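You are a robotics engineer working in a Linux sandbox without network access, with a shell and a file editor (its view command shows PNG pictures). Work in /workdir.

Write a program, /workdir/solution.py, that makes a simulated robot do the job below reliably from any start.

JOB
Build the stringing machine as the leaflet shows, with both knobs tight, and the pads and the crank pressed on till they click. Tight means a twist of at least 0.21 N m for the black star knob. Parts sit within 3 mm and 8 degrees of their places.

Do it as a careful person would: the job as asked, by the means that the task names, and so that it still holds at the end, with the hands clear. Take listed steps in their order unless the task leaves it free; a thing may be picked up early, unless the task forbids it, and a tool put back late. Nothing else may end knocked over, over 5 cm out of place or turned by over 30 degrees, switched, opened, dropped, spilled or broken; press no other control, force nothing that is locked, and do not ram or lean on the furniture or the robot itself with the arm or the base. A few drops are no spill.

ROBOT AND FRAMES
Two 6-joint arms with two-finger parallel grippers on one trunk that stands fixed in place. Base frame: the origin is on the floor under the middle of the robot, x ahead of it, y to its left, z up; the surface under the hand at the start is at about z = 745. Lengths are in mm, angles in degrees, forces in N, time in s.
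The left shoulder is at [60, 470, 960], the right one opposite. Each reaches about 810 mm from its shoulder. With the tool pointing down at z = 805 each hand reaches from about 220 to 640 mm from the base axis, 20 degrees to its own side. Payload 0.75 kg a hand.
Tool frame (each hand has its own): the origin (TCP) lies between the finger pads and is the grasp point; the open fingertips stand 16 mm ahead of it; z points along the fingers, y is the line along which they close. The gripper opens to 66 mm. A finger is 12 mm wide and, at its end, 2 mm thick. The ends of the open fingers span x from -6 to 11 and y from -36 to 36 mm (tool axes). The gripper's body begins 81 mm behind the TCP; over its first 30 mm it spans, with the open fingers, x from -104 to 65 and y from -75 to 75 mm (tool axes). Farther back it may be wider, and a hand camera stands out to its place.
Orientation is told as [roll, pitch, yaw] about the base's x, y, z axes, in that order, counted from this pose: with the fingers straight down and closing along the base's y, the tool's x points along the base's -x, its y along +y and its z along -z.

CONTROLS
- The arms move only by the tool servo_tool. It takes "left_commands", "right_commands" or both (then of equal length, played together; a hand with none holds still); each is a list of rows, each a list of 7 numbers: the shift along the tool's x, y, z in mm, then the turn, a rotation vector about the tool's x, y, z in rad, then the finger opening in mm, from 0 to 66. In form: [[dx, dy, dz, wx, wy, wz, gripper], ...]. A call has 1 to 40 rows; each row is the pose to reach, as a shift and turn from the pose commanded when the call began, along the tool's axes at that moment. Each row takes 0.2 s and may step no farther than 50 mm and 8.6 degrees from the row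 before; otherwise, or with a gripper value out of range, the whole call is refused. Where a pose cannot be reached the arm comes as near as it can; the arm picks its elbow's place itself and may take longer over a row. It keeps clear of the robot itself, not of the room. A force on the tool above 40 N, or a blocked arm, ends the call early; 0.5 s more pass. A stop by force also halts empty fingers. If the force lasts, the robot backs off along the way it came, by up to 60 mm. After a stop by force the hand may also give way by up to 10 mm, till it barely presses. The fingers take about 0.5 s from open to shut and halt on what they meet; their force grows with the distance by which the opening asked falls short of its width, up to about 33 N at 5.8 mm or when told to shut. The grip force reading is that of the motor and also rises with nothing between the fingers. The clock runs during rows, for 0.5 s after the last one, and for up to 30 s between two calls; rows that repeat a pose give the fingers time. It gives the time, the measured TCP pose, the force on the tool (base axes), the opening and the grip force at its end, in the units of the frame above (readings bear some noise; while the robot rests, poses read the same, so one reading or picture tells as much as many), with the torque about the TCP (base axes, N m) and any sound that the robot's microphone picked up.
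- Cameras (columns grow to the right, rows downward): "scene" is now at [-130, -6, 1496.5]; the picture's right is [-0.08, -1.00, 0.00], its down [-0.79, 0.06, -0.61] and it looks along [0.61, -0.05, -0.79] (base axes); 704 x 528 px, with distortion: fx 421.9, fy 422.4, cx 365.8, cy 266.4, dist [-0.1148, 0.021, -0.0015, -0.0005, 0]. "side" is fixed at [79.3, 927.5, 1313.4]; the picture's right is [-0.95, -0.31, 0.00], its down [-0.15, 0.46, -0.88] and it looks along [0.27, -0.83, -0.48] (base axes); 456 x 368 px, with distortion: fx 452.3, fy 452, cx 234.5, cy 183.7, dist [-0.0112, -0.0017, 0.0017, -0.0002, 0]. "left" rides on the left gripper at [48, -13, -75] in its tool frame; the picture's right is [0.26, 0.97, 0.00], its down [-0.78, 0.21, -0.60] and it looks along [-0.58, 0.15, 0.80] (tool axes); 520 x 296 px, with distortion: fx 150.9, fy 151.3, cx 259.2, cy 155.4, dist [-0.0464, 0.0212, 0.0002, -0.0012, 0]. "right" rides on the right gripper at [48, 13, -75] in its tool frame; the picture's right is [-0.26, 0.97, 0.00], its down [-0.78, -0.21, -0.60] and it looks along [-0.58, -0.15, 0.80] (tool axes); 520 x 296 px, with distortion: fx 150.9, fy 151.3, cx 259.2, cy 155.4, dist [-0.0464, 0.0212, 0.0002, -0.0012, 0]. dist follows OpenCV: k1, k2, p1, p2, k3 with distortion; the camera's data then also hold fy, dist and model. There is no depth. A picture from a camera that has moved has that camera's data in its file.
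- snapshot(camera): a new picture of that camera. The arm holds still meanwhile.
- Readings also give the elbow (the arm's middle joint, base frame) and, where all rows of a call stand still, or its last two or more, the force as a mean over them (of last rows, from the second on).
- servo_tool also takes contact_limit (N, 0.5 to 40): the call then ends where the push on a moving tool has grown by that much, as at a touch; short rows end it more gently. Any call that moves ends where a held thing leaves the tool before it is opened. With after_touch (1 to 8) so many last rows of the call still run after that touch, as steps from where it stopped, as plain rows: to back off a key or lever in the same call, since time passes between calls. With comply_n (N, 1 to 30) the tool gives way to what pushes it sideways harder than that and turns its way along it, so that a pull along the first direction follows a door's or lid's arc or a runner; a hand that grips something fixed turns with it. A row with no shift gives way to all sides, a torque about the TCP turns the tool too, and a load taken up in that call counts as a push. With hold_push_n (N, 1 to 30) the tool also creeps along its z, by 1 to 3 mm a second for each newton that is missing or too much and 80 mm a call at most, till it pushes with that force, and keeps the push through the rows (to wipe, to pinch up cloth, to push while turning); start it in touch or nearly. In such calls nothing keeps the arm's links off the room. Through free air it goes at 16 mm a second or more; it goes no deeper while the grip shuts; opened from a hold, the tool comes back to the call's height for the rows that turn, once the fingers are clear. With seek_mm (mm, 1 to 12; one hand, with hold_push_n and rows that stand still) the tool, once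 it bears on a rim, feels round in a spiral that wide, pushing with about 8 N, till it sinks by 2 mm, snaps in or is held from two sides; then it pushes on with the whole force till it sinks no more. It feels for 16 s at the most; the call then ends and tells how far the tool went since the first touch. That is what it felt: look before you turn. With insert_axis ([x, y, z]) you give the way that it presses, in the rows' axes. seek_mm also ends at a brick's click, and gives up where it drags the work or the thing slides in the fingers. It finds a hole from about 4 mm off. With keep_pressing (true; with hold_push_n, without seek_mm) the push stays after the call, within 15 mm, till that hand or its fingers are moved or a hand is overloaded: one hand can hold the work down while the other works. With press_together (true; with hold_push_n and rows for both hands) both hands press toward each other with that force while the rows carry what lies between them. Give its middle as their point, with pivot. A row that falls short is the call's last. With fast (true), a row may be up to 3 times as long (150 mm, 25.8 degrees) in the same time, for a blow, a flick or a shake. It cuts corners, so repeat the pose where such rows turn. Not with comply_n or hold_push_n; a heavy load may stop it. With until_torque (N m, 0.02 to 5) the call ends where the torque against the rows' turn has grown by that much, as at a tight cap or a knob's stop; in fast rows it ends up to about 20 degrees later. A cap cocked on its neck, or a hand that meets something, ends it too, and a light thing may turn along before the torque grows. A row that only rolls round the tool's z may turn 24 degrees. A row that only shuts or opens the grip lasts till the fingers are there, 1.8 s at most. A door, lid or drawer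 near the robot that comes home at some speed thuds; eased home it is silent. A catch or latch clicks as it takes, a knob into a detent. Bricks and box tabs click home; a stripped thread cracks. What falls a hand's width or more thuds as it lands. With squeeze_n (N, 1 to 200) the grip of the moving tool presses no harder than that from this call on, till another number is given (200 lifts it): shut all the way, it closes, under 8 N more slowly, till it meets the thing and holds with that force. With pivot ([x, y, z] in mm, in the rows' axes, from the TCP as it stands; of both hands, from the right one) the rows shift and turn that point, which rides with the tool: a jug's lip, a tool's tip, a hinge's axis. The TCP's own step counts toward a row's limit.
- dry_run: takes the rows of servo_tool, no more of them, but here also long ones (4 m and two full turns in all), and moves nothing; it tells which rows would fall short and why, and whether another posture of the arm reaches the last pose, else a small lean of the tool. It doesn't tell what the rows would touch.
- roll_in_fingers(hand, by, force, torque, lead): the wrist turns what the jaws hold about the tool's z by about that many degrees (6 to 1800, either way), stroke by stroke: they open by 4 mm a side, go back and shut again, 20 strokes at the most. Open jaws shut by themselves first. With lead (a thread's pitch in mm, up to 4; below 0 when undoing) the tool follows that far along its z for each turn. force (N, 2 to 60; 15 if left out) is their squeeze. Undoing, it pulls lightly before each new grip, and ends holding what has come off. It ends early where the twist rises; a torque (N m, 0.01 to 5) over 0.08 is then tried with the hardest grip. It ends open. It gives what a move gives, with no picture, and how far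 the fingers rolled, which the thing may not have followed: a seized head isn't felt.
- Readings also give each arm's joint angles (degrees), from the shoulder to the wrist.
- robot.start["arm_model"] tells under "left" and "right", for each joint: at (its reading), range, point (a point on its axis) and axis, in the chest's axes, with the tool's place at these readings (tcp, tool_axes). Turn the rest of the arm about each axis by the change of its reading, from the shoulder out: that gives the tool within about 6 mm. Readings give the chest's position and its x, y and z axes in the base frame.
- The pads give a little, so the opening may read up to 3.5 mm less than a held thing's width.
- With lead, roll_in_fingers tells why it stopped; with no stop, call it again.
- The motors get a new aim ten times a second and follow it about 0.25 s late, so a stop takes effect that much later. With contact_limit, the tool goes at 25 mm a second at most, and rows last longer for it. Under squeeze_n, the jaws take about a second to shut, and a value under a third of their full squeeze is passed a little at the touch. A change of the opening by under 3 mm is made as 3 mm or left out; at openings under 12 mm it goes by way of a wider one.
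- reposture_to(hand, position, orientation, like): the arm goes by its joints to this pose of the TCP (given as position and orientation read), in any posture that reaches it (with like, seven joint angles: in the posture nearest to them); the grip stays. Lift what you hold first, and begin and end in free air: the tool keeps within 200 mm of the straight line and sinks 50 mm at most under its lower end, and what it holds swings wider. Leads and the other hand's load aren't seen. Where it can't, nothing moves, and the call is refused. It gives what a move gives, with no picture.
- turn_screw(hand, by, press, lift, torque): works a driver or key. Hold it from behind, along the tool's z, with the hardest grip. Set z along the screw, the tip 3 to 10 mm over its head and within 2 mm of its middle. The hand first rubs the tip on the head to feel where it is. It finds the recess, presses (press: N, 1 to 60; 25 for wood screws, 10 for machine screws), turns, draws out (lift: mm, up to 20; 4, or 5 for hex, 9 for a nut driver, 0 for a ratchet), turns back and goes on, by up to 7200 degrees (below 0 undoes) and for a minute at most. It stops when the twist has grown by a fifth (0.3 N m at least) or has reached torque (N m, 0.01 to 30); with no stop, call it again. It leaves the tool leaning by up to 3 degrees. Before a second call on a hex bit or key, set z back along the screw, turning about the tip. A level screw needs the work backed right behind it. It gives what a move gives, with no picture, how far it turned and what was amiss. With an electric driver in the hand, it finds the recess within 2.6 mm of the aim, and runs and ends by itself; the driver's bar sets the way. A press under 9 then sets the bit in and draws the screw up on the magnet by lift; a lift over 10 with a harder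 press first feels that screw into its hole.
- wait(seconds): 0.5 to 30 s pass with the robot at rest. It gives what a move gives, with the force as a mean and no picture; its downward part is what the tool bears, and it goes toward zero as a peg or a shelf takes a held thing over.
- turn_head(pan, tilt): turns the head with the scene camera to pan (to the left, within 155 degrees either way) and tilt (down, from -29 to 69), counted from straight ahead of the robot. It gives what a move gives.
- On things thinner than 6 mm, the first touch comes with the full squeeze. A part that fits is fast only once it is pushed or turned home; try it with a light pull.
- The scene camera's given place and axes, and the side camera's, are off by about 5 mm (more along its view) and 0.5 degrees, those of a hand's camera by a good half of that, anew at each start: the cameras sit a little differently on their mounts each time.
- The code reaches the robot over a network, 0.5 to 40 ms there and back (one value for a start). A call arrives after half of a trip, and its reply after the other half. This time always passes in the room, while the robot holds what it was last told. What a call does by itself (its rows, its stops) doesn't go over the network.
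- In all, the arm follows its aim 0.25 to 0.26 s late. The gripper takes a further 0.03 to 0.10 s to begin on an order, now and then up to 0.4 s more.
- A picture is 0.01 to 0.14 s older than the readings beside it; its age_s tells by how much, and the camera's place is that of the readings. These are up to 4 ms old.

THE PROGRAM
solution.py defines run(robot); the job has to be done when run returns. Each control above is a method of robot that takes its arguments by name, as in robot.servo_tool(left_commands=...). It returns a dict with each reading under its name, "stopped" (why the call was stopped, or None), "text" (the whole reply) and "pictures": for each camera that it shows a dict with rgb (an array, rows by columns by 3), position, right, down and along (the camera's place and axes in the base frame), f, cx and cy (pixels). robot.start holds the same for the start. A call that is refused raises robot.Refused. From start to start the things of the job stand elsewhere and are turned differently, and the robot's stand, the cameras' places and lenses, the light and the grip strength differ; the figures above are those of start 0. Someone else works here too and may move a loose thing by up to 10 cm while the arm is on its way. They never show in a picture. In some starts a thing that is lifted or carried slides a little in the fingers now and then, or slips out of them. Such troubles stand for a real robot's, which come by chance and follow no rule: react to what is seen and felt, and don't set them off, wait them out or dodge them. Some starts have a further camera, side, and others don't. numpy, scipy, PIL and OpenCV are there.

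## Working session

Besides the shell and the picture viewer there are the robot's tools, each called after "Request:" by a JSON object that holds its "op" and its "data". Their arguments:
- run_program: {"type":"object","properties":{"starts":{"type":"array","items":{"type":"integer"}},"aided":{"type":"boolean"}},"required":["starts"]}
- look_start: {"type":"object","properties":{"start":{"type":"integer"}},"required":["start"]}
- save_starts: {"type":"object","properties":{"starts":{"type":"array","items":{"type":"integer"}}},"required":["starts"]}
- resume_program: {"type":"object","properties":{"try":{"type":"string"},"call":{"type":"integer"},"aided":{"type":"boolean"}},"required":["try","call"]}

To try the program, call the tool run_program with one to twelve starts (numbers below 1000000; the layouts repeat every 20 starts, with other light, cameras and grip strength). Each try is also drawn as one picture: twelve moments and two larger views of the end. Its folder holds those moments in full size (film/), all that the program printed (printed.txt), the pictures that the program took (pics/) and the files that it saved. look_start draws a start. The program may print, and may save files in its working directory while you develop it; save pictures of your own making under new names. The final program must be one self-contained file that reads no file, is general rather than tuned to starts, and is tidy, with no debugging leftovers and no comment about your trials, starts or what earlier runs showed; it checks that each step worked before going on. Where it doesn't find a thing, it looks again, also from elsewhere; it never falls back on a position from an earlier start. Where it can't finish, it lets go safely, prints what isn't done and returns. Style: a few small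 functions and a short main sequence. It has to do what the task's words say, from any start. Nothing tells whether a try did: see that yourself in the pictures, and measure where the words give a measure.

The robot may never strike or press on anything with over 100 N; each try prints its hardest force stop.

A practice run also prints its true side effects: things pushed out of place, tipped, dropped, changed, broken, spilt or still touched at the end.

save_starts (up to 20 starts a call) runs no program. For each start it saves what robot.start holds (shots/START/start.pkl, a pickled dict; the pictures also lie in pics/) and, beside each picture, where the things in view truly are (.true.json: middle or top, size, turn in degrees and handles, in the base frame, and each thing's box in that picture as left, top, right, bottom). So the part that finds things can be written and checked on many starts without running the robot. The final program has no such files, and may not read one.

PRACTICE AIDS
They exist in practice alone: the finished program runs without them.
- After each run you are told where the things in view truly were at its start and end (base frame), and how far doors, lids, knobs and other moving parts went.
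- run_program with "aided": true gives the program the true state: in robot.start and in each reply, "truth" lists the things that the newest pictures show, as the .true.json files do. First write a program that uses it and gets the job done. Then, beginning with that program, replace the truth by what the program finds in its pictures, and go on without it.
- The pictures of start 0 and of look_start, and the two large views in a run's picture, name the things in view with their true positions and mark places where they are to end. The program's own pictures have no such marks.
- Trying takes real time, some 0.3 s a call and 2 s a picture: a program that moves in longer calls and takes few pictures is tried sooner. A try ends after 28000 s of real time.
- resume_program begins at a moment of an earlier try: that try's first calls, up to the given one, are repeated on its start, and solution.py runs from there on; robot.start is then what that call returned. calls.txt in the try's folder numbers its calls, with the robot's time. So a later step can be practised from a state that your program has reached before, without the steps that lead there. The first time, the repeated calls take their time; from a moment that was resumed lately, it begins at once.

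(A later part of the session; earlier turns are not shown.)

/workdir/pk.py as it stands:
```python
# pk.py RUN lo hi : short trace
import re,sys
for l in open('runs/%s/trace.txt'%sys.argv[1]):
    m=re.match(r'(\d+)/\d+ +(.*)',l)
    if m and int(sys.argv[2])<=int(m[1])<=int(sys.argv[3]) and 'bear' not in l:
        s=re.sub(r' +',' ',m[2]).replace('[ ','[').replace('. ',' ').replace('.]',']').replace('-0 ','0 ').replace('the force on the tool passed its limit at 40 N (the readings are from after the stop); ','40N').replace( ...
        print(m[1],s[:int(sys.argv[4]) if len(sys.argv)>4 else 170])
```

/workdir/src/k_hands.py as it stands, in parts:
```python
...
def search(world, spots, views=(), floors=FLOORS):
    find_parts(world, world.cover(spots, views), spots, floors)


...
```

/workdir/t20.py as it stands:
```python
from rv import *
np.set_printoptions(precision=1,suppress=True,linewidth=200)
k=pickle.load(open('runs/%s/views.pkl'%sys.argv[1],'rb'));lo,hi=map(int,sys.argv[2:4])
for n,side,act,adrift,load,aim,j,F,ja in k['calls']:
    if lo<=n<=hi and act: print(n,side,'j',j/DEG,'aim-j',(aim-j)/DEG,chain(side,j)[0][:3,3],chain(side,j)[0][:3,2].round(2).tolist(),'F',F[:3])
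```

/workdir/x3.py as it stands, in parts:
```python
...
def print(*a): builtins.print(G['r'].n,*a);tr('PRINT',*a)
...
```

```bash
cd /workdir && cat src/h_kinds.py src/d_shapes.py
```

```text
# ---------------------------------------------------------------- kinds of parts and where to take them

PAD_MIDDLE = 2.0
FINGER_TIP = 16.0


def grip_at(spot, across, width, depths, cost=0.0, flips=(1,), middle=PAD_MIDDLE):
    """Grips (tool pose in the part's frame, width, cost) that close across a spot, coming from all sides."""
    across = np.array(across, float)
    for flip, angle, (rank, depth) in itertools.product(flips, range(0, 360, 10), enumerate(depths)):
        along = spin(across * angle * DEG) @ (X if across[2] else -Z)
        axes = np.array([np.cross(across * flip, along), across * flip, along]).T
        yield pose(spot - axes @ [middle, 0, FINGER_TIP - depth], axes), width, cost + 0.7 * rank


class Grips:
    """Those of the grips that leave the hand clear of the shape; load is the weight in N that they bear."""

    def __init__(self, shape, grips, room=1.5):
        own, self.load = [Body(shape, np.eye(4))], 7.0 * (shape is BAR)
        grips = [grip for grip in grips if clearance(hand_at(grip[0], grip[1] + 9), own, 3) > room]
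        self.poses, self.widths, self.costs = (np.array([grip[k] for grip in grips]) for k in range(3))


class Kind:
    """turns is how many times the part looks the same in a full turn; rests are the other ways that it can lie.

    paint gives its colour and the number of the solid that has it.
    """

    def __init__(self, name, shape, count, paint, turns, grips, rests=()):
        self.name, self.shape, self.count, self.turns, self.rests = name, shape, count, turns, [np.eye(3), *rests]
        self.grips = Grips(shape, itertools.chain(*grips))
        self.reversible = name in ("ring", "tower", "wheel", "drum")
        self.likes = np.array([flat(0, 0, 0, 2 * np.pi * k / turns) for k in range(turns)])
        self.colour, (planes, middle, radius) = paint[0], shape.solids[paint[1]]
        points = middle + np.random.default_rng(0).uniform(-radius - 8, radius + 8, (40000, 3))
        depth = (points @ planes[:, :3].T + planes[:, 3]).max(1)
        self.core, self.halo = points[depth < -2][:30], points[(depth > 5) & (depth < 8)][:50]


ROUND, BOTH = 24, (1, -1)
RED, YELLOW, GREEN, BLACK, PALE, BROWN = range(6)
ON_SIDE, ON_HEAD = spin(Y * 90 * DEG), spin(Y * 180 * DEG)
KINDS = {kind.name: kind for kind in (
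    Kind("bar", BAR, 1, (PALE, 0), 2, [grip_at((0, 0, 7), Y, 48, (5, 3.5, 2))]),
    Kind("fork", FORK, 2, (PALE, 0), 1, [grip_at((-8, 0, 4.6), X, 56, (3, 1.5), 0, BOTH),
                                         grip_at((-29, 0, 4.6), Y, 28, (3, 1.5), 12, BOTH),
                                         *(grip_at((18, 38 * k, 4.6), (0.8, -0.6 * k, 0), 21.5, (3,), 40, BOTH) for k in BOTH)]),
    Kind("wheel", WHEEL, 1, (YELLOW, 0), ROUND, [grip_at((0, 0, 5), Y, 55, (3.5, 2, 0.5))]),
    Kind("ring", RING, 1, (PALE, 0), ROUND, [grip_at((0, 0, 6), Y, 54, (4, 2.5, 1))]),
    Kind("tower", TOWER, 2, (BLACK, 0), 4, [grip_at((0, 0, 27), Y, 40, (12, 8))], [ON_SIDE]),
    Kind("drum", DRUM, 1, (GREEN, 1), ROUND, [grip_at((0, 0, 17), Y, 44, (15, 12))], [ON_SIDE]),
    Kind("crank", CRANK, 1, (BLACK, 2), 1,
         [grip_at((0, 0, 6), Y, 22, (4, 2.5), 0, BOTH), grip_at((50, 0, 26), X, 16, (7, 5, 3), 30, BOTH),
          grip_at((50, 0, 26), Y, 16, (7,), 30, BOTH)], [spin(X * 90 * DEG), spin(X * -90 * DEG)]),
    Kind("knob", KNOB, 2, (BLACK, 0), 6, [grip_at((0, 0, 15), Y, 28, (9, 6)), grip_at((0, 0, 15), X, 32, (9, 6), 6)],
         [ON_SIDE @ spin(Z * 90 * DEG), ON_HEAD]),
    Kind("pin", PIN, 1, (YELLOW, 0), ROUND, [grip_at((0, 0, 32), Y, 20, (9, 7, 4))], [ON_SIDE, ON_HEAD]),
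    Kind("pad", PAD, 4, (RED, 0), ROUND, [grip_at((0, 0, 11), Y, 18, (7, 5, 3)), grip_at((0, 0, 10), Z, 20, (6,), 30)],
         [ON_SIDE, ON_HEAD]),
    Kind("holder", HOLDER, 1, (BROWN, 0), ROUND, []))}


class Part(Body):
    def __init__(self, kind, at):
        super().__init__(kind.shape, at)
        self.kind, self.merit, self.even, self.inspected = kind, 0.0, True, False

    def plain(self):
        """Whether it was clearly seen to stand upright."""
        return self.merit > 0.55 and self.even and self.pose[2, 2] > 0.99

    def middle(self):
        return carry(self.pose, self.shape.middle)


# ---------------------------------------------------------------- the things of the job

TABLE = 745.0
BOARD = 9.0
DECK = 33.7
BUSH, SPINDLE, POST = (60, 0), (236.5, 0), 150
FORK_PINS = ((42, 70), (42, -70))

SLAB = prism(oblong(-165, 273.7, -59.4, 59.4), 3, DECK)
BASE = Shape(
    [SLAB, rod(7.8, DECK, DECK + 36), rod(10.7, DECK, DECK + 12, BUSH), rod(23.3, DECK, DECK + 6, SPINDLE),
     rod(15.3, DECK, DECK + 46, SPINDLE), rod(5.4, DECK, DECK + 89.5, SPINDLE),
     prism(square(8, SPINDLE), DECK + 89.5, DECK + 100)],
    [(circle(4.3, BUSH, 16), DECK + 12, 1)]
    + [(circle(3.1, (x, y), 8), DECK + 0.5, 1) for x in (-146, 173.3) for y in (-44.8, 44.8)], spacing=4)
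BOARDS = {1: Shape([prism(oblong(-165, 165, -99.7, 99.7), 0, BOARD)], spacing=6),
          -1: Shape([prism(oblong(-165, 165, -104.7, 104.7), 0, BOARD)], spacing=6)}


def through(outline, height):
    return [(outline, height, 1), (outline, 0, -1)]


def fork_arm(pin):
    way = unit(np.array([36, np.sign(pin[1]) * 50]))
    turns = np.linspace(-90, 90, 7) * DEG
    tip = pin + np.outer(np.cos(turns), way * 10.5) + np.outer(np.sin(turns), way[::-1] * [12, -12])
    return prism(np.r_[tip, np.array([[-8, 20], [17, 20]]) * np.sign(pin)], 0, 9.2)


RING = Shape([rod(27, 0, 12)], through(circle(8.3), 12))
BAR = Shape([prism(oblong(-170, 170, -24, 24), 0, 14)]
            + [solid for x in (-POST, POST) for solid in (prism(square(11.7, (x, 0)), 14, 67), rod(3.6, 67, 82, (x, 0)))],
            through(circle(8.3), 14) + through(circle(4.3, (60, 0), 16), 14) + through(circle(4.3, (-60, 0), 16), 14),
            spacing=3)
PIN = Shape([rod(10, 22.3, 42, chamfer=1.1), rod(3.8, 0, 22.3)])
TOWER = Shape([prism(square(40), 0, 45)], through(square(13), 45))
FORK = Shape([prism(square(39.8), 0, 9.2), prism(oblong(-36, -20, -14, 14), 0, 9.2)]
             + [solid for pin in FORK_PINS for solid in (fork_arm(pin), rod(3.7, 9.2, 22, pin))], through(square(13), 9.2))
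KNOB = Shape([prism(circle(14.2, sides=6), 8, 22), rod(8.7, 0, 8)], [(circle(3.7, sides=16), 0, -1)])
PAD = Shape([rod(9, 0, 20, chamfer=1.4)], [(circle(4, sides=16), 0, -1)])
WHEEL = Shape([rod(26, 0, 10.2)], through(circle(6.6, sides=16), 10.2))
DRUM = Shape([rod(22, 0, 4), rod(15, 4, 30), rod(22, 30, 34)], through(circle(6.1, sides=16), 34))
CRANK = Shape([prism(square(21.6), 0, 12.3), prism(oblong(10.8, 59.6, -6.5, 6.5), 0, 9.5), rod(8, 9.5, 40, (50, 0), 1.3)],
              through(square(9), 12.3))
HOLDER = Shape([rod(11.7, 0, 24)], [(circle(4.3, sides=16), 24, 1)])

FINGER = np.array([[10.5, 0, 16], [1, 0, 16], [10.5, 2, 16], [1, 2, 16], [27, 0, -42], [27, 10, -42], [-20, 0, -50],
                   [-20, 18, -50], [20, 20, -40]])
KNUCKLE = np.array([[x, y, z] for y in (0, 26) for x, z in
                    ((29, -46), (31, -52), (28, -58), (22, -81), (-24, -81), (-24, -50), (24, -42))])
FINGERS = {side: Shape([FINGER * [1, side, 1], KNUCKLE * [1, side, 1]], spacing=4) for side in (1, -1)}
HOUSING = Shape([prism(oblong(-30, 30, -75, 75), -104, -81), prism(oblong(-32, 32, -40, 40), -225, -104),
                 prism(oblong(30, 65, -28, 28), -100, -66),
                 np.array([[x, y, z] for y in (-23, 23) for x, z in ((-30, -100), (-103, -94), (-113, -117), (-74, -137), (-30, -125))])],
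                spacing=6)
PLATE = Shape([prism(oblong(-100, 181, -630, 630), 700, 834)] + [prism(oblong(-60, 175, y - 85, y + 85), 834, 866) for y in (470, -470)],
              spacing=12)
LEAFLET = Shape([np.array([[x, y, z] for x in (-170, 320) for y, z in ((165, 0), (265, 290), (400, 0))])], spacing=12)
WORK_ROOM = Shape([rod(30, 0, 90), rod(85, 90, 260)], spacing=20)
```

```bash
cd /workdir && python pk.py 048_start68 60 260 | grep -v "every row" | head -50
```

```text
61 found 26 views [('bar', 273, -6, 786, 0.66), ('fork', 528, -293, 765, 0.6), ('fork', 613, 409, 761, 0.5), ('wheel', 293, -253, 763, 0.68), ('ring', 244, 346, 760, 0.71), 
61 ===== ring
88 take ring left True merit 0.87 lean 10 open 66 gap 51.9 [242.4 346.6 760 ]
95 peck [-0.3 0 1 ]/2 T[-3.9 -3.4 -0.1] y-129 t0 bar 0.0 lean 11 set [0 0.7] end [0.2 0.1] lv 36 -6.7
96 lower True [-0.2 -0.2 0.9 0.2 0 -0.1] F[1.4 -0.6 5.9]
102 gauge ring 1.2 [0.4 -0.1 0 0 0 0.1] m 0.75 T[-3.7 -2.1 0.3] y-130 t0
102 ===== bar
112 take bar left True merit 0.70 lean 20 open 66 gap 47.8 [272.5 -5.7 786 ]
118 peck [0.4 -0.4 0 ]/1 T[-1.9 -3.4 0 ] y-90 t1 bar 0.0 lean 19 set [-0.2 -0.6] end [0.4 -0.4] lv 24 -0.1
126 peck [0.4 -0.5 0 ]/0 T[-3 -3.5 -0.5] y-90 t0 bar 0.0 lean 19 set [0.3 -0.3] end [0.2 -1.1] lv 24 -0.8
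133 peck [0.4 -0.4 0 ]/0 T[-3 -3.1 0 ] y-90 t0 bar 0.0 lean 19 set [0.1 -0.4] end [1.4 0.8] lv 24 0.0
140 peck [0.4 -0.4 0 ]/0 T[-3.2 -4 0.2] y-89 t0 bar 0.0 lean 19 set [0.3 0.4] end [0.3 -1.1] lv 24 0.1
147 peck [0.3 0.1 0.1]/0 T[-3.2 -3.5 0 ] y-90 t1 bar 0.0 lean 19 set [0.2 -0.3] end [1 -0.3] lv 24 -0.3
158 peck [0.4 0 0.1]/0 T[-3.1 -4 -0.3] y-90 t1 bar 0.0 lean 20 set [-0.4 0.5] end [0.4 0.4] lv 24 -10.8
159 lower True [0 0.5 0.3 0 0.1 -0.2] F[-0.5 3.4 1.6]
165 gauge bar 3.3 [0 -0.5 3.3 0 0 0 ] m 0.77 T[-4.3 -2.6 -3 ] y-90 t0
173 take bar left True merit 0.80 lean 20 open 66 gap 47.8 [440.1 80 833 ]
180 peck [0.4 -0.5 -1.2]/0 T[-3.7 -3.6 0.2] y-90 t1 bar 0.0 lean 20 set [-0.1 -0.1] end [0.2 0.3] lv 23 -10.4
181 lower True [0 0.3 0.4 0 0.2 -0.7] F[-1.6 1.9 1.6]
187 gauge bar 4.0 [-0.2 0.5 4 0 0 -0.3] m 0.77 T[-4.2 -2.7 -3.7] y-90 t0
193 take bar left True merit 0.81 lean 19 open 66 gap 47.8 [440.4 79.6 832.9]
200 peck [0.4 -0.2 -1.4]/0 T[-3 -3.6 -0.1] y-90 t1 bar 0.0 lean 19 set [-0.1 -0.4] end [-0.3 -0.1] lv 23 -6.5
201 lower True [-0.3 0.1 0.3 0.2 0.2 -0.4] F[-0.1 0.9 1.5]
207 gauge bar 3.5 [-0.2 0 3.5 0 0 -0.1] m 0.79 T[-3.8 -2.7 -3.2] y-90 t0
213 take bar left True merit 0.79 lean 20 open 66 gap 47.8 [440.9 80.1 833 ]
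220 peck [0.4 -0.3 -0.9]/0 T[-2.8 -4.3 0 ] y-90 t1 bar 0.0 lean 19 set [-0.7 -0.3] end [0.3 0.1] lv 23 1.0
226 peck [0.4 -0.1 -0.9]/0 T[-3.6 -4.5 -0.4] y-90 t1 bar 0.0 lean 19 set [-0.5 0.3] end [-1 -0.3] lv 24 -5.5
227 lower True [-0.7 -0.2 0.7 0 0.1 -0.5] F[2.6 -1.7 1.2]
233 gauge bar 4.5 [-0.3 -0.3 4.5 0 0 0 ] m 0.82 T[-3.5 -2.8 -4.2] y-90 t0
239 take bar left True merit 0.81 lean 19 open 66 gap 47.8 [440.4 80.1 832.9]
246 peck [0.4 -0.4 -1 ]/0 T[-3.5 -3.9 0.2] y-90 t1 bar 0.0 lean 20 set [-0.2 0.3] end [0.4 0.1] lv 23 0.2
255 peck [0.4 0.1 -1 ]/0 T[-3 -4.4 -0.5] y-90 t1 bar 0.0 lean 20 set [0.4 0.4] end [-1 0.6] lv 24 -6.5
256 lower True [-0.6 -0.4 1.2 -0.2 0.1 -0.4] F[0.2 0.3 1.4]
```

```bash
cd /workdir && python pk.py 048_start66 55 190 220 | grep -v "every row" | head -60
```

```text
64 found 27 views [('bar', 295, 30, 786, 0.73), ('fork', 587, -411, 765, 0.62), ('fork', 590, 308, 765, 0.61), ('wheel', 356, -325, 759, 0.63), ('ring', 296, 325, 759, 0.73), ('tower', 395, -426, 776, 0.73), ('tower', 460, 
64 ===== ring
72 PRINT trying again: the ring is no longer where it was
80 found 4 views [('ring', 272, 376, 756, 0.83)] missing []
86 inspect ring 0.86 False [272.3 375.9 755.7] [-0.2 0 1 ] T[-0.8 -4.4 0.3] y-125 t11
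93 take ring left True merit 0.88 lean 11 open 66 gap 52.2 [272 376 756.1]
101 peck [-0.4 0.3 1 ]/0 T[-3.4 -6.4 -1.2] y-7 t1 bar 0.0 lean 20 set [0.3 -0.4] end [0.4 -1.7] lv 36 -1.9
107 peck [-0.2 0.6 1.2]/0 T[-3.9 -5.5 -1 ] y-4 t12 bar 0.0 lean 20 set [0.1 -0.5] end [0.4 -1.1] lv 34 -6.5
108 lower False [1.2 -1.8 8.3 -0.4 -0.1 -0.1] F[0.2 2 12.4]
109 > stop 11 (left hand): 40N
111 > stop 4 (left hand): 40N
111 PRINT trying again: the left arm was stopped on its way
113 > stop 5 (left hand): 40N
113 PRINT trying again: the left arm was stopped on its way
115 > stop 5 (left hand): 40N
115 PRINT trying again: the left arm was stopped on its way
117 > stop 5 (left hand): 40N
117 PRINT trying again: the left arm was stopped on its way
119 > stop 5 (left hand): 40N
119 PRINT trying again: the left arm was stopped on its way
121 > stop 5 (left hand): 40N
121 PRINT trying again: the left arm was stopped on its way
130 put [1.2 0 1.1]/0 T[-0.4 -2.9 -0.7] y-118 t14 bar 0.0 [273.1 376.1 750.2] [-0.2 0 1 ]
136 inspect ring 0.85 False [272.4 376.2 755.7] [-0.2 0 1 ] T[0.1 -3.7 0.3] y-118 t11
144 take ring left True merit 0.91 lean 11 open 66 gap 51.6 [272.5 376.6 756.4]
150 peck [-0.1 -1.1 1.4]/1 T[-6.3 -5 -1.4] y-3 t1 bar 0.0 lean 20 set [-0.6 0 ] end [1.9 -2.8] lv 36 4.3
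157 peck [-0.1 -1 1.3]/1 T[-6.5 -5.5 -0.9] y-3 t1 bar 0.0 lean 20 set [-0.1 -0.7] end [0.4 -0.2] lv 39 -1.8
166 peck [0 -1 1.8]/1 T[-6.5 -5.4 -1.7] y-3 t3 bar 0.0 lean 20 set [0.4 -0.1] end [2.8 -3.1] lv 40 -0.6
174 peck [0 -0.9 1.8]/1 T[-5.9 -4.5 -1.3] y-2 t2 bar 0.0 lean 20 set [-0.1 0.1] end [1.7 -3.4] lv 40 -0.6
181 peck [0 -0.9 1.9]/1 T[-7 -7 -2.7] y-3 t3 bar 0.0 lean 21 set [0.3 -0.7] end [1.6 -3.8] lv 41 -0.6
188 peck [-0.1 -0.8 1.6]/1 T[-6.9 -5.1 -1.1] y-2 t3 bar 0.0 lean 20 set [-0.1 0.3] end [1.2 -0.2] lv 40 -2.2
```

```bash
cd /workdir && cat rv.py && cat src/b_view.py
```

```text
from off import *
import json,sys
def load_run(run):
    d=glob.glob(f'/workdir/runs/{run}*')[0];k=pickle.load(open(d+'/views.pkl','rb'));js=sorted(glob.glob(d+'/pics/*_left.json')+glob.glob(d+'/pics/*_right.json'))
    P=[(j,json.load(open(j))) for j in js if not os.path.basename(j).startswith('000')]
    for e in k['views']:
        c=[(j,p) for j,p in P if np.abs(np.array(p['position'])-e['told'][:3,3]).max()<.06]
        e['src']=c[0] if c else None
    return k
def view_of(e):
    j,p=e['src'];v=View(dict(p,rgb=cv2.imread(j[:-5]+'.png')[:,:,::-1].copy()));v.pose=v.guess=e['pose'];v.tool,v.gap,v.joints=e['tool'],e['gap'],e['joints']
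    v.blockers=[Body(FINGERS[s], v.tool @ pose((0, s * v.gap / 2, 0)), margin=2.5) for s in (1, -1)];return v
def bodies_of(k,e):
    B=[Body(BASE,k['base'])]+[Body(KINDS[p[0]].shape,p[1]) for p in e['loose']+e['built']];h=e['held'][e['hand']=='right']
    if h: B.append(Body(KINDS[h[0]].shape,e['pose']@inverse(nudged(camera_mount(1 if e['hand']=='left' else -1),k['errors'][e['hand']=='right'][12:]))@h[1]))
    return B
def world_of(k,e):
    from fake import dry_world
    w,_=dry_world(0);w.base=Body(BASE,k['base']);w.boards=[Body(BOARDS[s],p) for s,p in zip((1,-1),k['boards'])];w.furniture=[Body(s,p) for s,p in zip((PLATE,LEAFLET),k['fur'])]
    for a,x in zip(w.arms,k['errors']): a.errors=x
    for n,p,m,ev,i in e['loose']: q=Part(KINDS[n],p);q.merit,q.even,q.inspected=m,ev,i;w.loose.append(q)
    w.built=[Part(KINDS[n],p) for n,p in e['built']];return w
if __name__=='__main__':
    k=load_run(sys.argv[1]);lo,hi=int(sys.argv[2]),int(sys.argv[3]);z=float(sys.argv[4]) if len(sys.argv)>4 else 1
    E=[e for e in k['views'] if lo<=e['n']<=hi and e['src']];box=(130,20,390,280) if z>1 else None
    grid([draw(view_of(e),bodies_of(k,e) if len(sys.argv)<6 else [],int(z),box,tag='%d %s'%(e['n'],e['hand'])) for e in E],min(len(E),3),'v/rv.png')


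# ---------------------------------------------------------------- pictures and edge fitting


class Body:
    """A shape at a pose. sure (6 x 6) weighs a step away from the pose in guess; None fixes the pose.

    With a parent, guess is told in the parent's frame.
    """

    def __init__(self, shape, at, sure=None, margin=-0.25):
        self.shape, self.pose, self.guess, self.sure, self.margin = shape, at, at, sure, margin
        self.parent = None


def sureness(shift, turn):
    """The weights for spreads in mm and in degrees, each one value or three."""
    return np.diag(1 / np.r_[np.ones(3) * shift, np.ones(3) * turn * DEG] ** 2)


class View:
    """A picture with its lens and the camera's pose."""

    def __init__(self, picture):
        self.rgb = picture["rgb"]
        self.smooth = cv2.GaussianBlur(self.rgb.astype(np.float32), (0, 0), 0.7)
        self.focal = np.array([picture["f"], picture.get("fy", picture["f"])])
        self.centre = np.array([picture["cx"], picture["cy"]])
        self.dist = np.array(picture.get("dist", np.zeros(5)), float)
        axes = np.array([picture["right"], picture["down"], picture["along"]], float).T
        self.told = pose(picture["position"], Rotation.from_matrix(axes).as_matrix())
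        self.pose = self.guess = self.told
        self.sure, self.parent, self.paints, self.blockers = None, None, None, []

    def pixels(self, points):
        local = carry(inverse(self.pose), points)
        depth = np.maximum(local[:, 2], 1e-3)
        x, y = local[:, 0] / depth, local[:, 1] / depth
        k1, k2, p1, p2, k3 = self.dist
        r2 = x * x + y * y
        gain = 1 + r2 * (k1 + r2 * (k2 + r2 * k3))
        bent = np.c_[x * gain + 2 * p1 * x * y + p2 * (r2 + 2 * x * x),
                     y * gain + 2 * p2 * x * y + p1 * (r2 + 2 * y * y)]
        return np.clip(bent * self.focal + self.centre, -1e4, 1e4)

    def rays(self, pixels):
        lens = np.array([[self.focal[0], 0, self.centre[0]], [0, self.focal[1], self.centre[1]], [0, 0, 1]])
        straight = cv2.undistortPointsIter(np.asarray(pixels, float).reshape(-1, 1, 2), lens, self.dist,
                                           None, None, (3, 30, 1e-8)).reshape(-1, 2)
        return np.c_[straight, np.ones(len(straight))] @ self.pose[:3, :3].T

    def on_level(self, pixels, z):
        rays = self.rays(pixels)
        return self.pose[:3, 3] + rays * ((z - self.pose[2, 3]) / rays[:, 2])[:, None]

    def inside(self, pixels, border=3):
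        size = np.array(self.rgb.shape[1::-1])
        return ((pixels > border) & (pixels < size - 1 - border)).all(1)

    def colours(self, pixels):
        where = pixels.reshape(len(pixels), -1, 2).astype(np.float32)
        found = cv2.remap(self.smooth, where, None, cv2.INTER_LINEAR, borderMode=cv2.BORDER_REPLICATE)
        return found.reshape(*pixels.shape[:-1], 3)

    def unhidden(self, points, bodies):
        seen = np.ones(len(points), bool)
        for body in bodies:
            back = inverse(body.pose)
            seen &= ~body.shape.hides(carry(back, self.pose[:3, 3]), carry(back, points), body.margin)
        return seen

    def free_of(self, bodies):
        """A mask of the pixels that neither the fingers nor the bodies cover."""
        height, width = self.rgb.shape[:2]
        pixels = np.stack(np.meshgrid(np.arange(1.5, width, 4), np.arange(1.5, height, 4)), -1)
        free = self.unhidden(self.pose[:3, 3] + self.rays(pixels) * 2000, [*bodies, *self.blockers])
        return cv2.resize(cv2.erode(free.reshape(pixels.shape[:2]).astype(np.float32), None), (width, height))

    def shows(self, points):
        """Which points it shows from near by and from well above."""
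        rays = points - self.pose[:3, 3]
        return (self.inside(self.pixels(points), 12) & self.unhidden(points, self.blockers)
                & (np.linalg.norm(rays, axis=1) < 400) & (unit(rays)[:, 2] < -0.55))


class Edges:
    """The edge samples of some bodies that a view shows, and the picture's edges near them."""

    def __init__(self, view, bodies, blockers=(), outline=False):
        self.view, self.bodies = view, bodies
        picks = [body.shape.facing(carry(inverse(body.pose), view.pose[:3, 3]), outline) for body in bodies]
        self.owner = np.concatenate([np.full(len(p), i) for i, p in enumerate(picks)])
        self.index = np.concatenate(picks)
        self.local = np.vstack([b.shape.points[p] for b, p in zip(bodies, picks)])
        steps = np.vstack([b.shape.tangents[p] * b.shape.lengths[p, None] @ b.pose[:3, :3].T
                           for b, p in zip(bodies, picks)])
        points = self.points()
        self.at = view.pixels(points)
        along = (view.pixels(points + 0.1 * steps) - self.at) * 10
        self.normal = unit(along[:, ::-1] * [1, -1])
        self.weight = np.minimum(np.linalg.norm(along, axis=1) / 3, 1)
        self.keep(view.inside(self.at))
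        self.keep(view.unhidden(self.points(), [*bodies, *blockers, *view.blockers]))

    def keep(self, rows):
        for name in ("owner", "index", "local", "at", "normal", "weight"):
            setattr(self, name, getattr(self, name)[rows])

    def points(self):
        poses = np.array([body.pose for body in self.bodies])[self.owner]
        return np.einsum("nij,nj->ni", poses[:, :3, :3], self.local) + poses[:, :3, 3]

    def search(self, reach):
        """Notes each step in colour along the samples' normals, within reach pixels."""
        offsets = np.arange(-np.ceil(reach) - 1.5, np.ceil(reach) + 1.6, 0.5)
        line = self.at[:, None] + self.normal[:, None] * offsets[:, None]
        beside = (self.normal[:, ::-1] * [1, -1])[:, None]
        colours = sum(self.view.colours(line + beside * k) for k in (-1, 0, 1)) / 3
        slope = np.linalg.norm(colours[:, 2:] - colours[:, :-2], axis=2)
        slope /= np.sqrt(colours[:, 1:-1].mean(2) / 150 + 0.25)
        low, mid, high = slope[:, :-2], slope[:, 1:-1], slope[:, 2:]
        self.found = offsets[2:-2] + 0.25 * (low - high) / np.minimum(low - 2 * mid + high, -1e-6)
        self.strength = np.where((mid > low) & (mid >= high), np.clip((mid - 3) / 12, 0, 1), 0)
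        self.strength *= np.sqrt(mid / (slope.max(1, keepdims=True) + 1e-6))
        self.found = np.where(self.strength > 0, self.found, 0)

    def misfit(self, points, tolerance):
        """Each sample's distance from its likeliest edge in pixels, and the trust in that edge."""
        moved = ((self.view.pixels(points) - self.at) * self.normal).sum(1)
        apart = self.found - moved[:, None]
        trust = self.strength / (1 + (apart / tolerance) ** 2) ** 2
        rows, best = np.arange(len(points)), trust.argmax(1)
        return apart[rows, best], trust[rows, best]

    def slopes(self, points):
        """How each sample's pixel moves along its normal for a shift of its point."""
        axes = self.view.pose[:3, :3]
        local = (points - self.view.pose[:3, 3]) @ axes
        scaled = self.normal * self.view.focal / local[:, 2:]
        return np.c_[scaled, -(scaled * local[:, :2]).sum(1) / local[:, 2]] @ axes.T


def equations(found, free, tolerance, arm):
    """The normal equations of the edges for a step of each free thing and, last, of the arm's errors."""
    slots = {id(thing): slice(6 * k, 6 * k + 6) for k, thing in enumerate(free)}
    size = 6 * len(free) + (len(arm.errors) if arm else 0)
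    weights, pull = np.zeros((size, size)), np.zeros(size)
    for edges in found:
        points, view = edges.points(), edges.view
        apart, trust = edges.misfit(points, tolerance)
        slopes, effect = edges.slopes(points), np.zeros((len(points), size))
        for thing, share in [(view, -1)] + [(b, edges.owner[:, None] == k) for k, b in enumerate(edges.bodies)]:
            if id(thing) in slots:
                effect[:, slots[id(thing)]] = share * np.c_[slopes, np.cross(points - thing.pose[:3, 3], slopes)]
        if arm:
            effect[:, 6 * len(free):] = effect[:, slots[id(view)]] @ arm.camera_steps(view.joints)[1]
        weighed = effect.T * (trust * edges.weight / (0.4 + 0.4 * tolerance ** 2))
        weights, pull = weights + weighed @ effect, pull + weighed @ apart
    for thing in free:
        effect, guess = np.zeros((6, size)), thing.parent.pose @ thing.guess if thing.parent else thing.guess
        effect[:, slots[id(thing)]] = np.eye(6)
        if id(thing.parent) in slots:
            effect[:, slots[id(thing.parent)]] = -levered(guess[:3, 3] - thing.parent.pose[:3, 3])
        weighed = effect.T @ thing.sure
        weights, pull = weights + weighed @ effect, pull - weighed @ gap_between(thing.pose, guess)
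    if arm:
        weights[6 * len(free):, 6 * len(free):] += np.diag(ERROR_SPREADS ** -2)
        pull[6 * len(free):] -= arm.errors * ERROR_SPREADS ** -2
    return weights, pull


def fit(views, bodies, blockers=(), reaches=(4, 2.5, 1.5), outline=False, arm=None, still=False):
    """Moves the free bodies, the free views unless still, and the arm's errors till model and pictures agree.

    Gives the covariance of all that was free.
    """
    free = [thing for thing in (*bodies, *(() if still else views)) if thing.sure is not None]
    for reach in reaches:
        found = [edges for edges in (Edges(view, bodies, blockers, outline) for view in views) if len(edges.at)]
        for edges in found:
            edges.search(reach)
        for tolerance in (0.7 * reach, 0.5 * reach, 0.35 * reach):
            weights, pull = equations(found, free, tolerance, arm)
            step = np.linalg.solve(weights, pull)
            for k, thing in enumerate(free):
                thing.pose = nudged(thing.pose, step[6 * k:6 * k + 6])
            if arm:
                arm.correct(step[6 * len(free):], views)
    return np.linalg.inv(weights)


def agreement(views, bodies, blockers=()):
    """The length of model edge that the pictures bear out, and the length in view, in steps of 3 pixels."""
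    borne, shown = 0.0, 1e-6
    for view in views:
        edges = Edges(view, bodies, blockers)
        if len(edges.at):
            edges.search(1.5)
            borne += edges.misfit(edges.points(), 1.2)[1] @ edges.weight
            shown += edges.weight.sum()
    return borne, shown
```

```bash
cd /workdir && python rv.py 048_start68 160 165 3 && ls v/rv.png
```

```text
v/rv.png
```

View /workdir/v/rv.png

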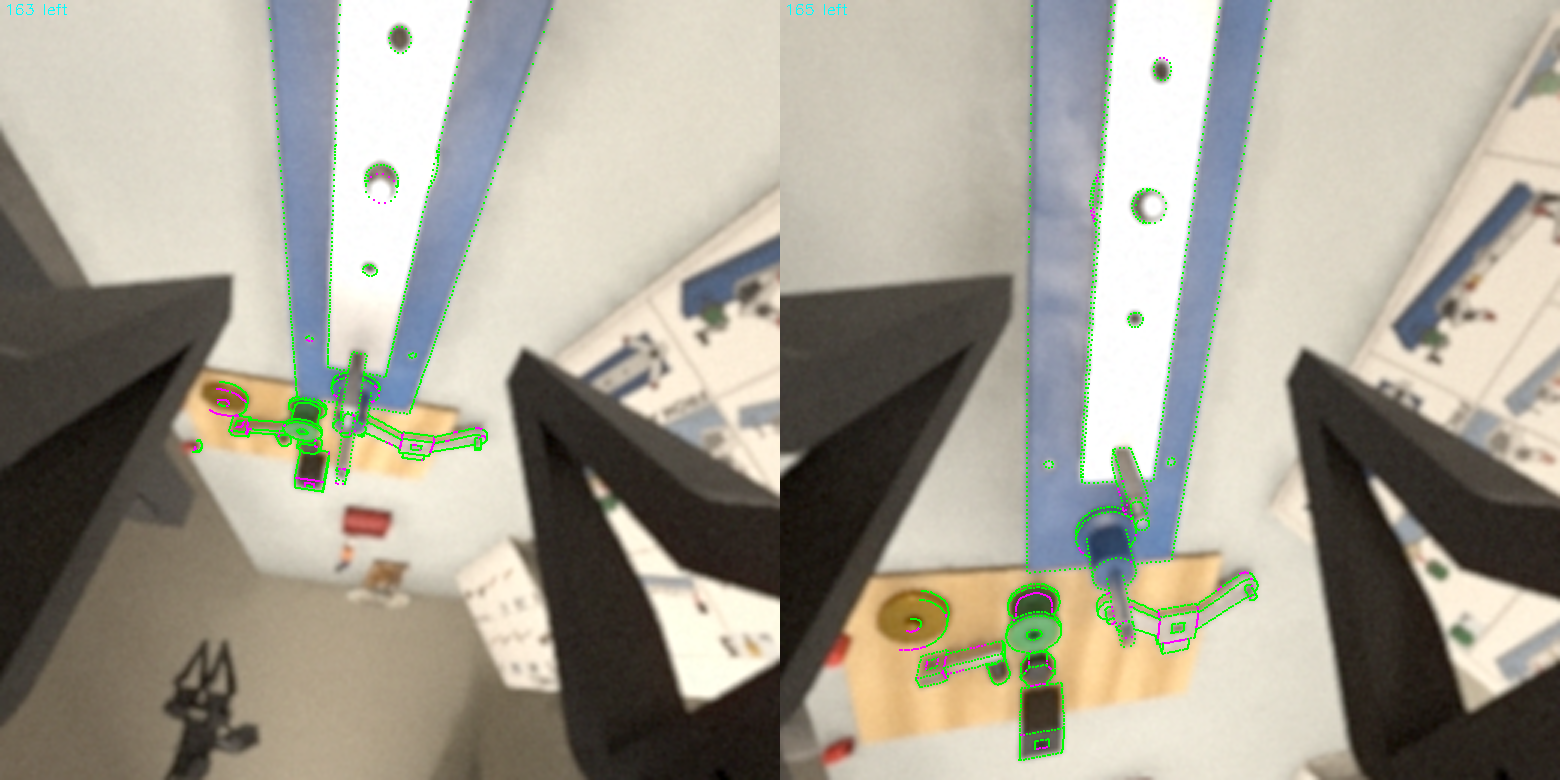

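```bash
cd /workdir && cat > t25.py <<'E'
import re,glob,collections,numpy as np,sys
S=collections.defaultdict(list)
for f in sorted(glob.glob('runs/04[2-9]_*/trace.txt')+glob.glob('runs/0[5-9]?_*/trace.txt')+glob.glob('runs/039_*/trace.txt')):
    for l in open(f):
        m=re.search(r'gauge (\w+) (\S+) \[(.*?)\] m (\S+) T\[(.*?)\]',l)
        if m:
            h=float(m[2]);off=np.array(m[3].split(),float);T=np.array(m[5].split(),float)
            S[m[1]].append((h,T[2]+off[2],f[5:16]))
for k,v in S.items():
    a=np.array([x[:2] for x in v]);seated=a[:,1]<2.2
    print(k,len(v),'seated read: mean %.1f sd %.1f max %.1f'%(a[seated,0].mean(),a[seated,0].std(),a[seated,0].max()),np.sort(a[seated,0])[-6:],'true',a[seated,1].mean().round(1),'| unseated',[(round(x[0],1),round(x[1],1)) for x in a[~seated].tolist()][:14])
E
python t25.py
```

```text
ring 34 seated read: mean 2.0 sd 2.6 max 8.3 [2.3 7.8 7.9 8.2 8.2 8.3] true 0.3 | unseated []
bar 141 seated read: mean 1.3 sd 1.2 max 4.5 [3.5 3.5 3.8 3.9 4.  4.5] true 0.3 | unseated []
pin 49 seated read: mean -0.1 sd 0.8 max 1.5 [0.8 0.9 1.1 1.2 1.4 1.5] true 0.6 | unseated []
tower 50 seated read: mean -0.1 sd 0.8 max 1.6 [0.9 0.9 0.9 1.  1.1 1.6] true -0.3 | unseated []
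fork 217 seated read: mean 0.7 sd 1.0 max 3.0 [2.7 2.7 2.7 2.9 3.  3. ] true 0.2 | unseated []
knob 98 seated read: mean -0.1 sd 0.6 max 1.1 [0.6 0.7 0.7 0.8 0.9 1.1] true 0.9 | unseated [(7.5, 8.0), (6.6, 8.1), (7.4, 8.0), (7.6, 8.2), (7.3, 8.0), (7.4, 8.0), (7.3, 8.0), (6.8, 8.0), (7.1, 7.9), (7.6, 7.9), (5.6, 5.4), (5.6, 5.2), (7.0, 8.1), (6.5, 8.1)]
pad 98 seated read: mean 0.7 sd 0.7 max 2.6 [1.6 1.6 1.6 1.9 2.  2.6] true 1.0 | unseated []
wheel 23 seated read: mean 0.2 sd 0.7 max 1.7 [1.  1.  1.  1.1 1.7 1.7] true -0.8 | unseated []
drum 23 seated read: mean -0.8 sd 0.5 max 0.8 [-0.5 -0.4 -0.4 -0.3 -0.2  0.8] true -0.9 | unseated []
crank 35 seated read: mean 0.7 sd 0.6 max 1.7 [1.4 1.5 1.6 1.6 1.7 1.7] true -0.1 | unseated []
```

```bash
cd /workdir && python t20.py 048_start66 104 124 | cut -c1-200; python rv.py 048_start66 94 107 3
```

```text
105 1 j [ 42.1  49.9  55.7  13.3  59.4 145.7] aim-j [ 0.2 -0.5 -0.2  0.2 -0.1  0.1] [486.4  32.2 838.3] [0.06, -0.32, -0.94] F [ 3.6 -0.6  3. ]
106 1 j [ 41.9  50.   56.5  13.6  58.7 145.2] aim-j [ 0.3 -0.6 -0.2  0.2 -0.2 -0.2] [486.2  34.  833.5] [0.06, -0.33, -0.94] F [-0.6  1.3  3. ]
107 1 j [ 41.9  51.1  57.3  13.9  56.6 144.5] aim-j [ 0.3 -0.5 -0.2  0.2 -0.1 -0.1] [486.5  33.4 818.7] [0.06, -0.33, -0.94] F [ 4.1 -2.8  3.3]
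108 1 j [ 41.8  53.   57.9  14.8  53.9 143.5] aim-j [ 0.4  0.3  0.  -0.1 -0.8 -0.2] [487.3  32.6 797.5] [0.06, -0.33, -0.94] F [ 0.2  2.  12.4]
109 1 j [ 41.9  53.   55.4  13.9  57.8 145.5] aim-j [ 0.  -1.4 -0.5  0.   0.   0. ] [486.7  32.7 808.5] [0.05, -0.32, -0.95] F [-6.3  5.5 -2.1]
111 1 j [ 42.1  52.8  54.8  13.   58.6 146.3] aim-j [ 0.  -1.4 -0.5  0.   0.   0. ] [486.7  32.6 812.8] [0.05, -0.31, -0.95] F [ 4.7 -3.1 -1.4]
113 1 j [ 42.2  51.5  57.5  13.   55.9 141.3] aim-j [ 0.  -1.4 -0.5  0.   0.   0. ] [486.2  33.1 813.2] [0.07, -0.32, -0.95] F [-10.3   7.8  -2.7]
115 1 j [ 42.3  50.4  59.8  13.   53.9 136.8] aim-j [ 0.  -1.4 -0.5  0.   0.   0. ] [485.1  34.6 813.9] [0.09, -0.32, -0.94] F [-12.   10.2  -2.1]
117 1 j [ 42.3  49.2  61.9  12.9  52.1 132.8] aim-j [ 0.  -1.4 -0.5  0.   0.   0. ] [483.6  36.5 814.9] [0.1, -0.33, -0.94] F [-12.1  11.   -1. ]
119 1 j [ 42.4  48.3  63.8  13.1  50.3 128.5] aim-j [ 0.  -1.4 -0.5  0.   0.   0. ] [482.9  37.3 815.4] [0.11, -0.34, -0.93] F [-3.6  2.7 -0.6]
121 1 j [ 42.4  47.3  65.7  13.5  48.1 124.6] aim-j [ 0.  -1.3 -0.5  0.   0.   0. ] [482.3  37.7 816.4] [0.13, -0.35, -0.93] F [-2.8  3.7 -0.8]
123 1 j [ 31.3   3.9 106.1   5.2  69.3  61.8] aim-j [-0.4 -1.5  0.4  0.1 -0.4 -0.3] [363.  265.9 954.1] [-0.03, -0.08, -1.0] F [ 8.5 -6.2 -0.5]
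124 1 j [ 22.8  10.2 136.7  -0.7  46.1  15.4] aim-j [ 0.  -0.1 -0.  -0.  -0.2 -0.2] [274.  382.2 798.9] [-0.2, 0.1, -0.97] F [0.4 0.9 3.4]
```

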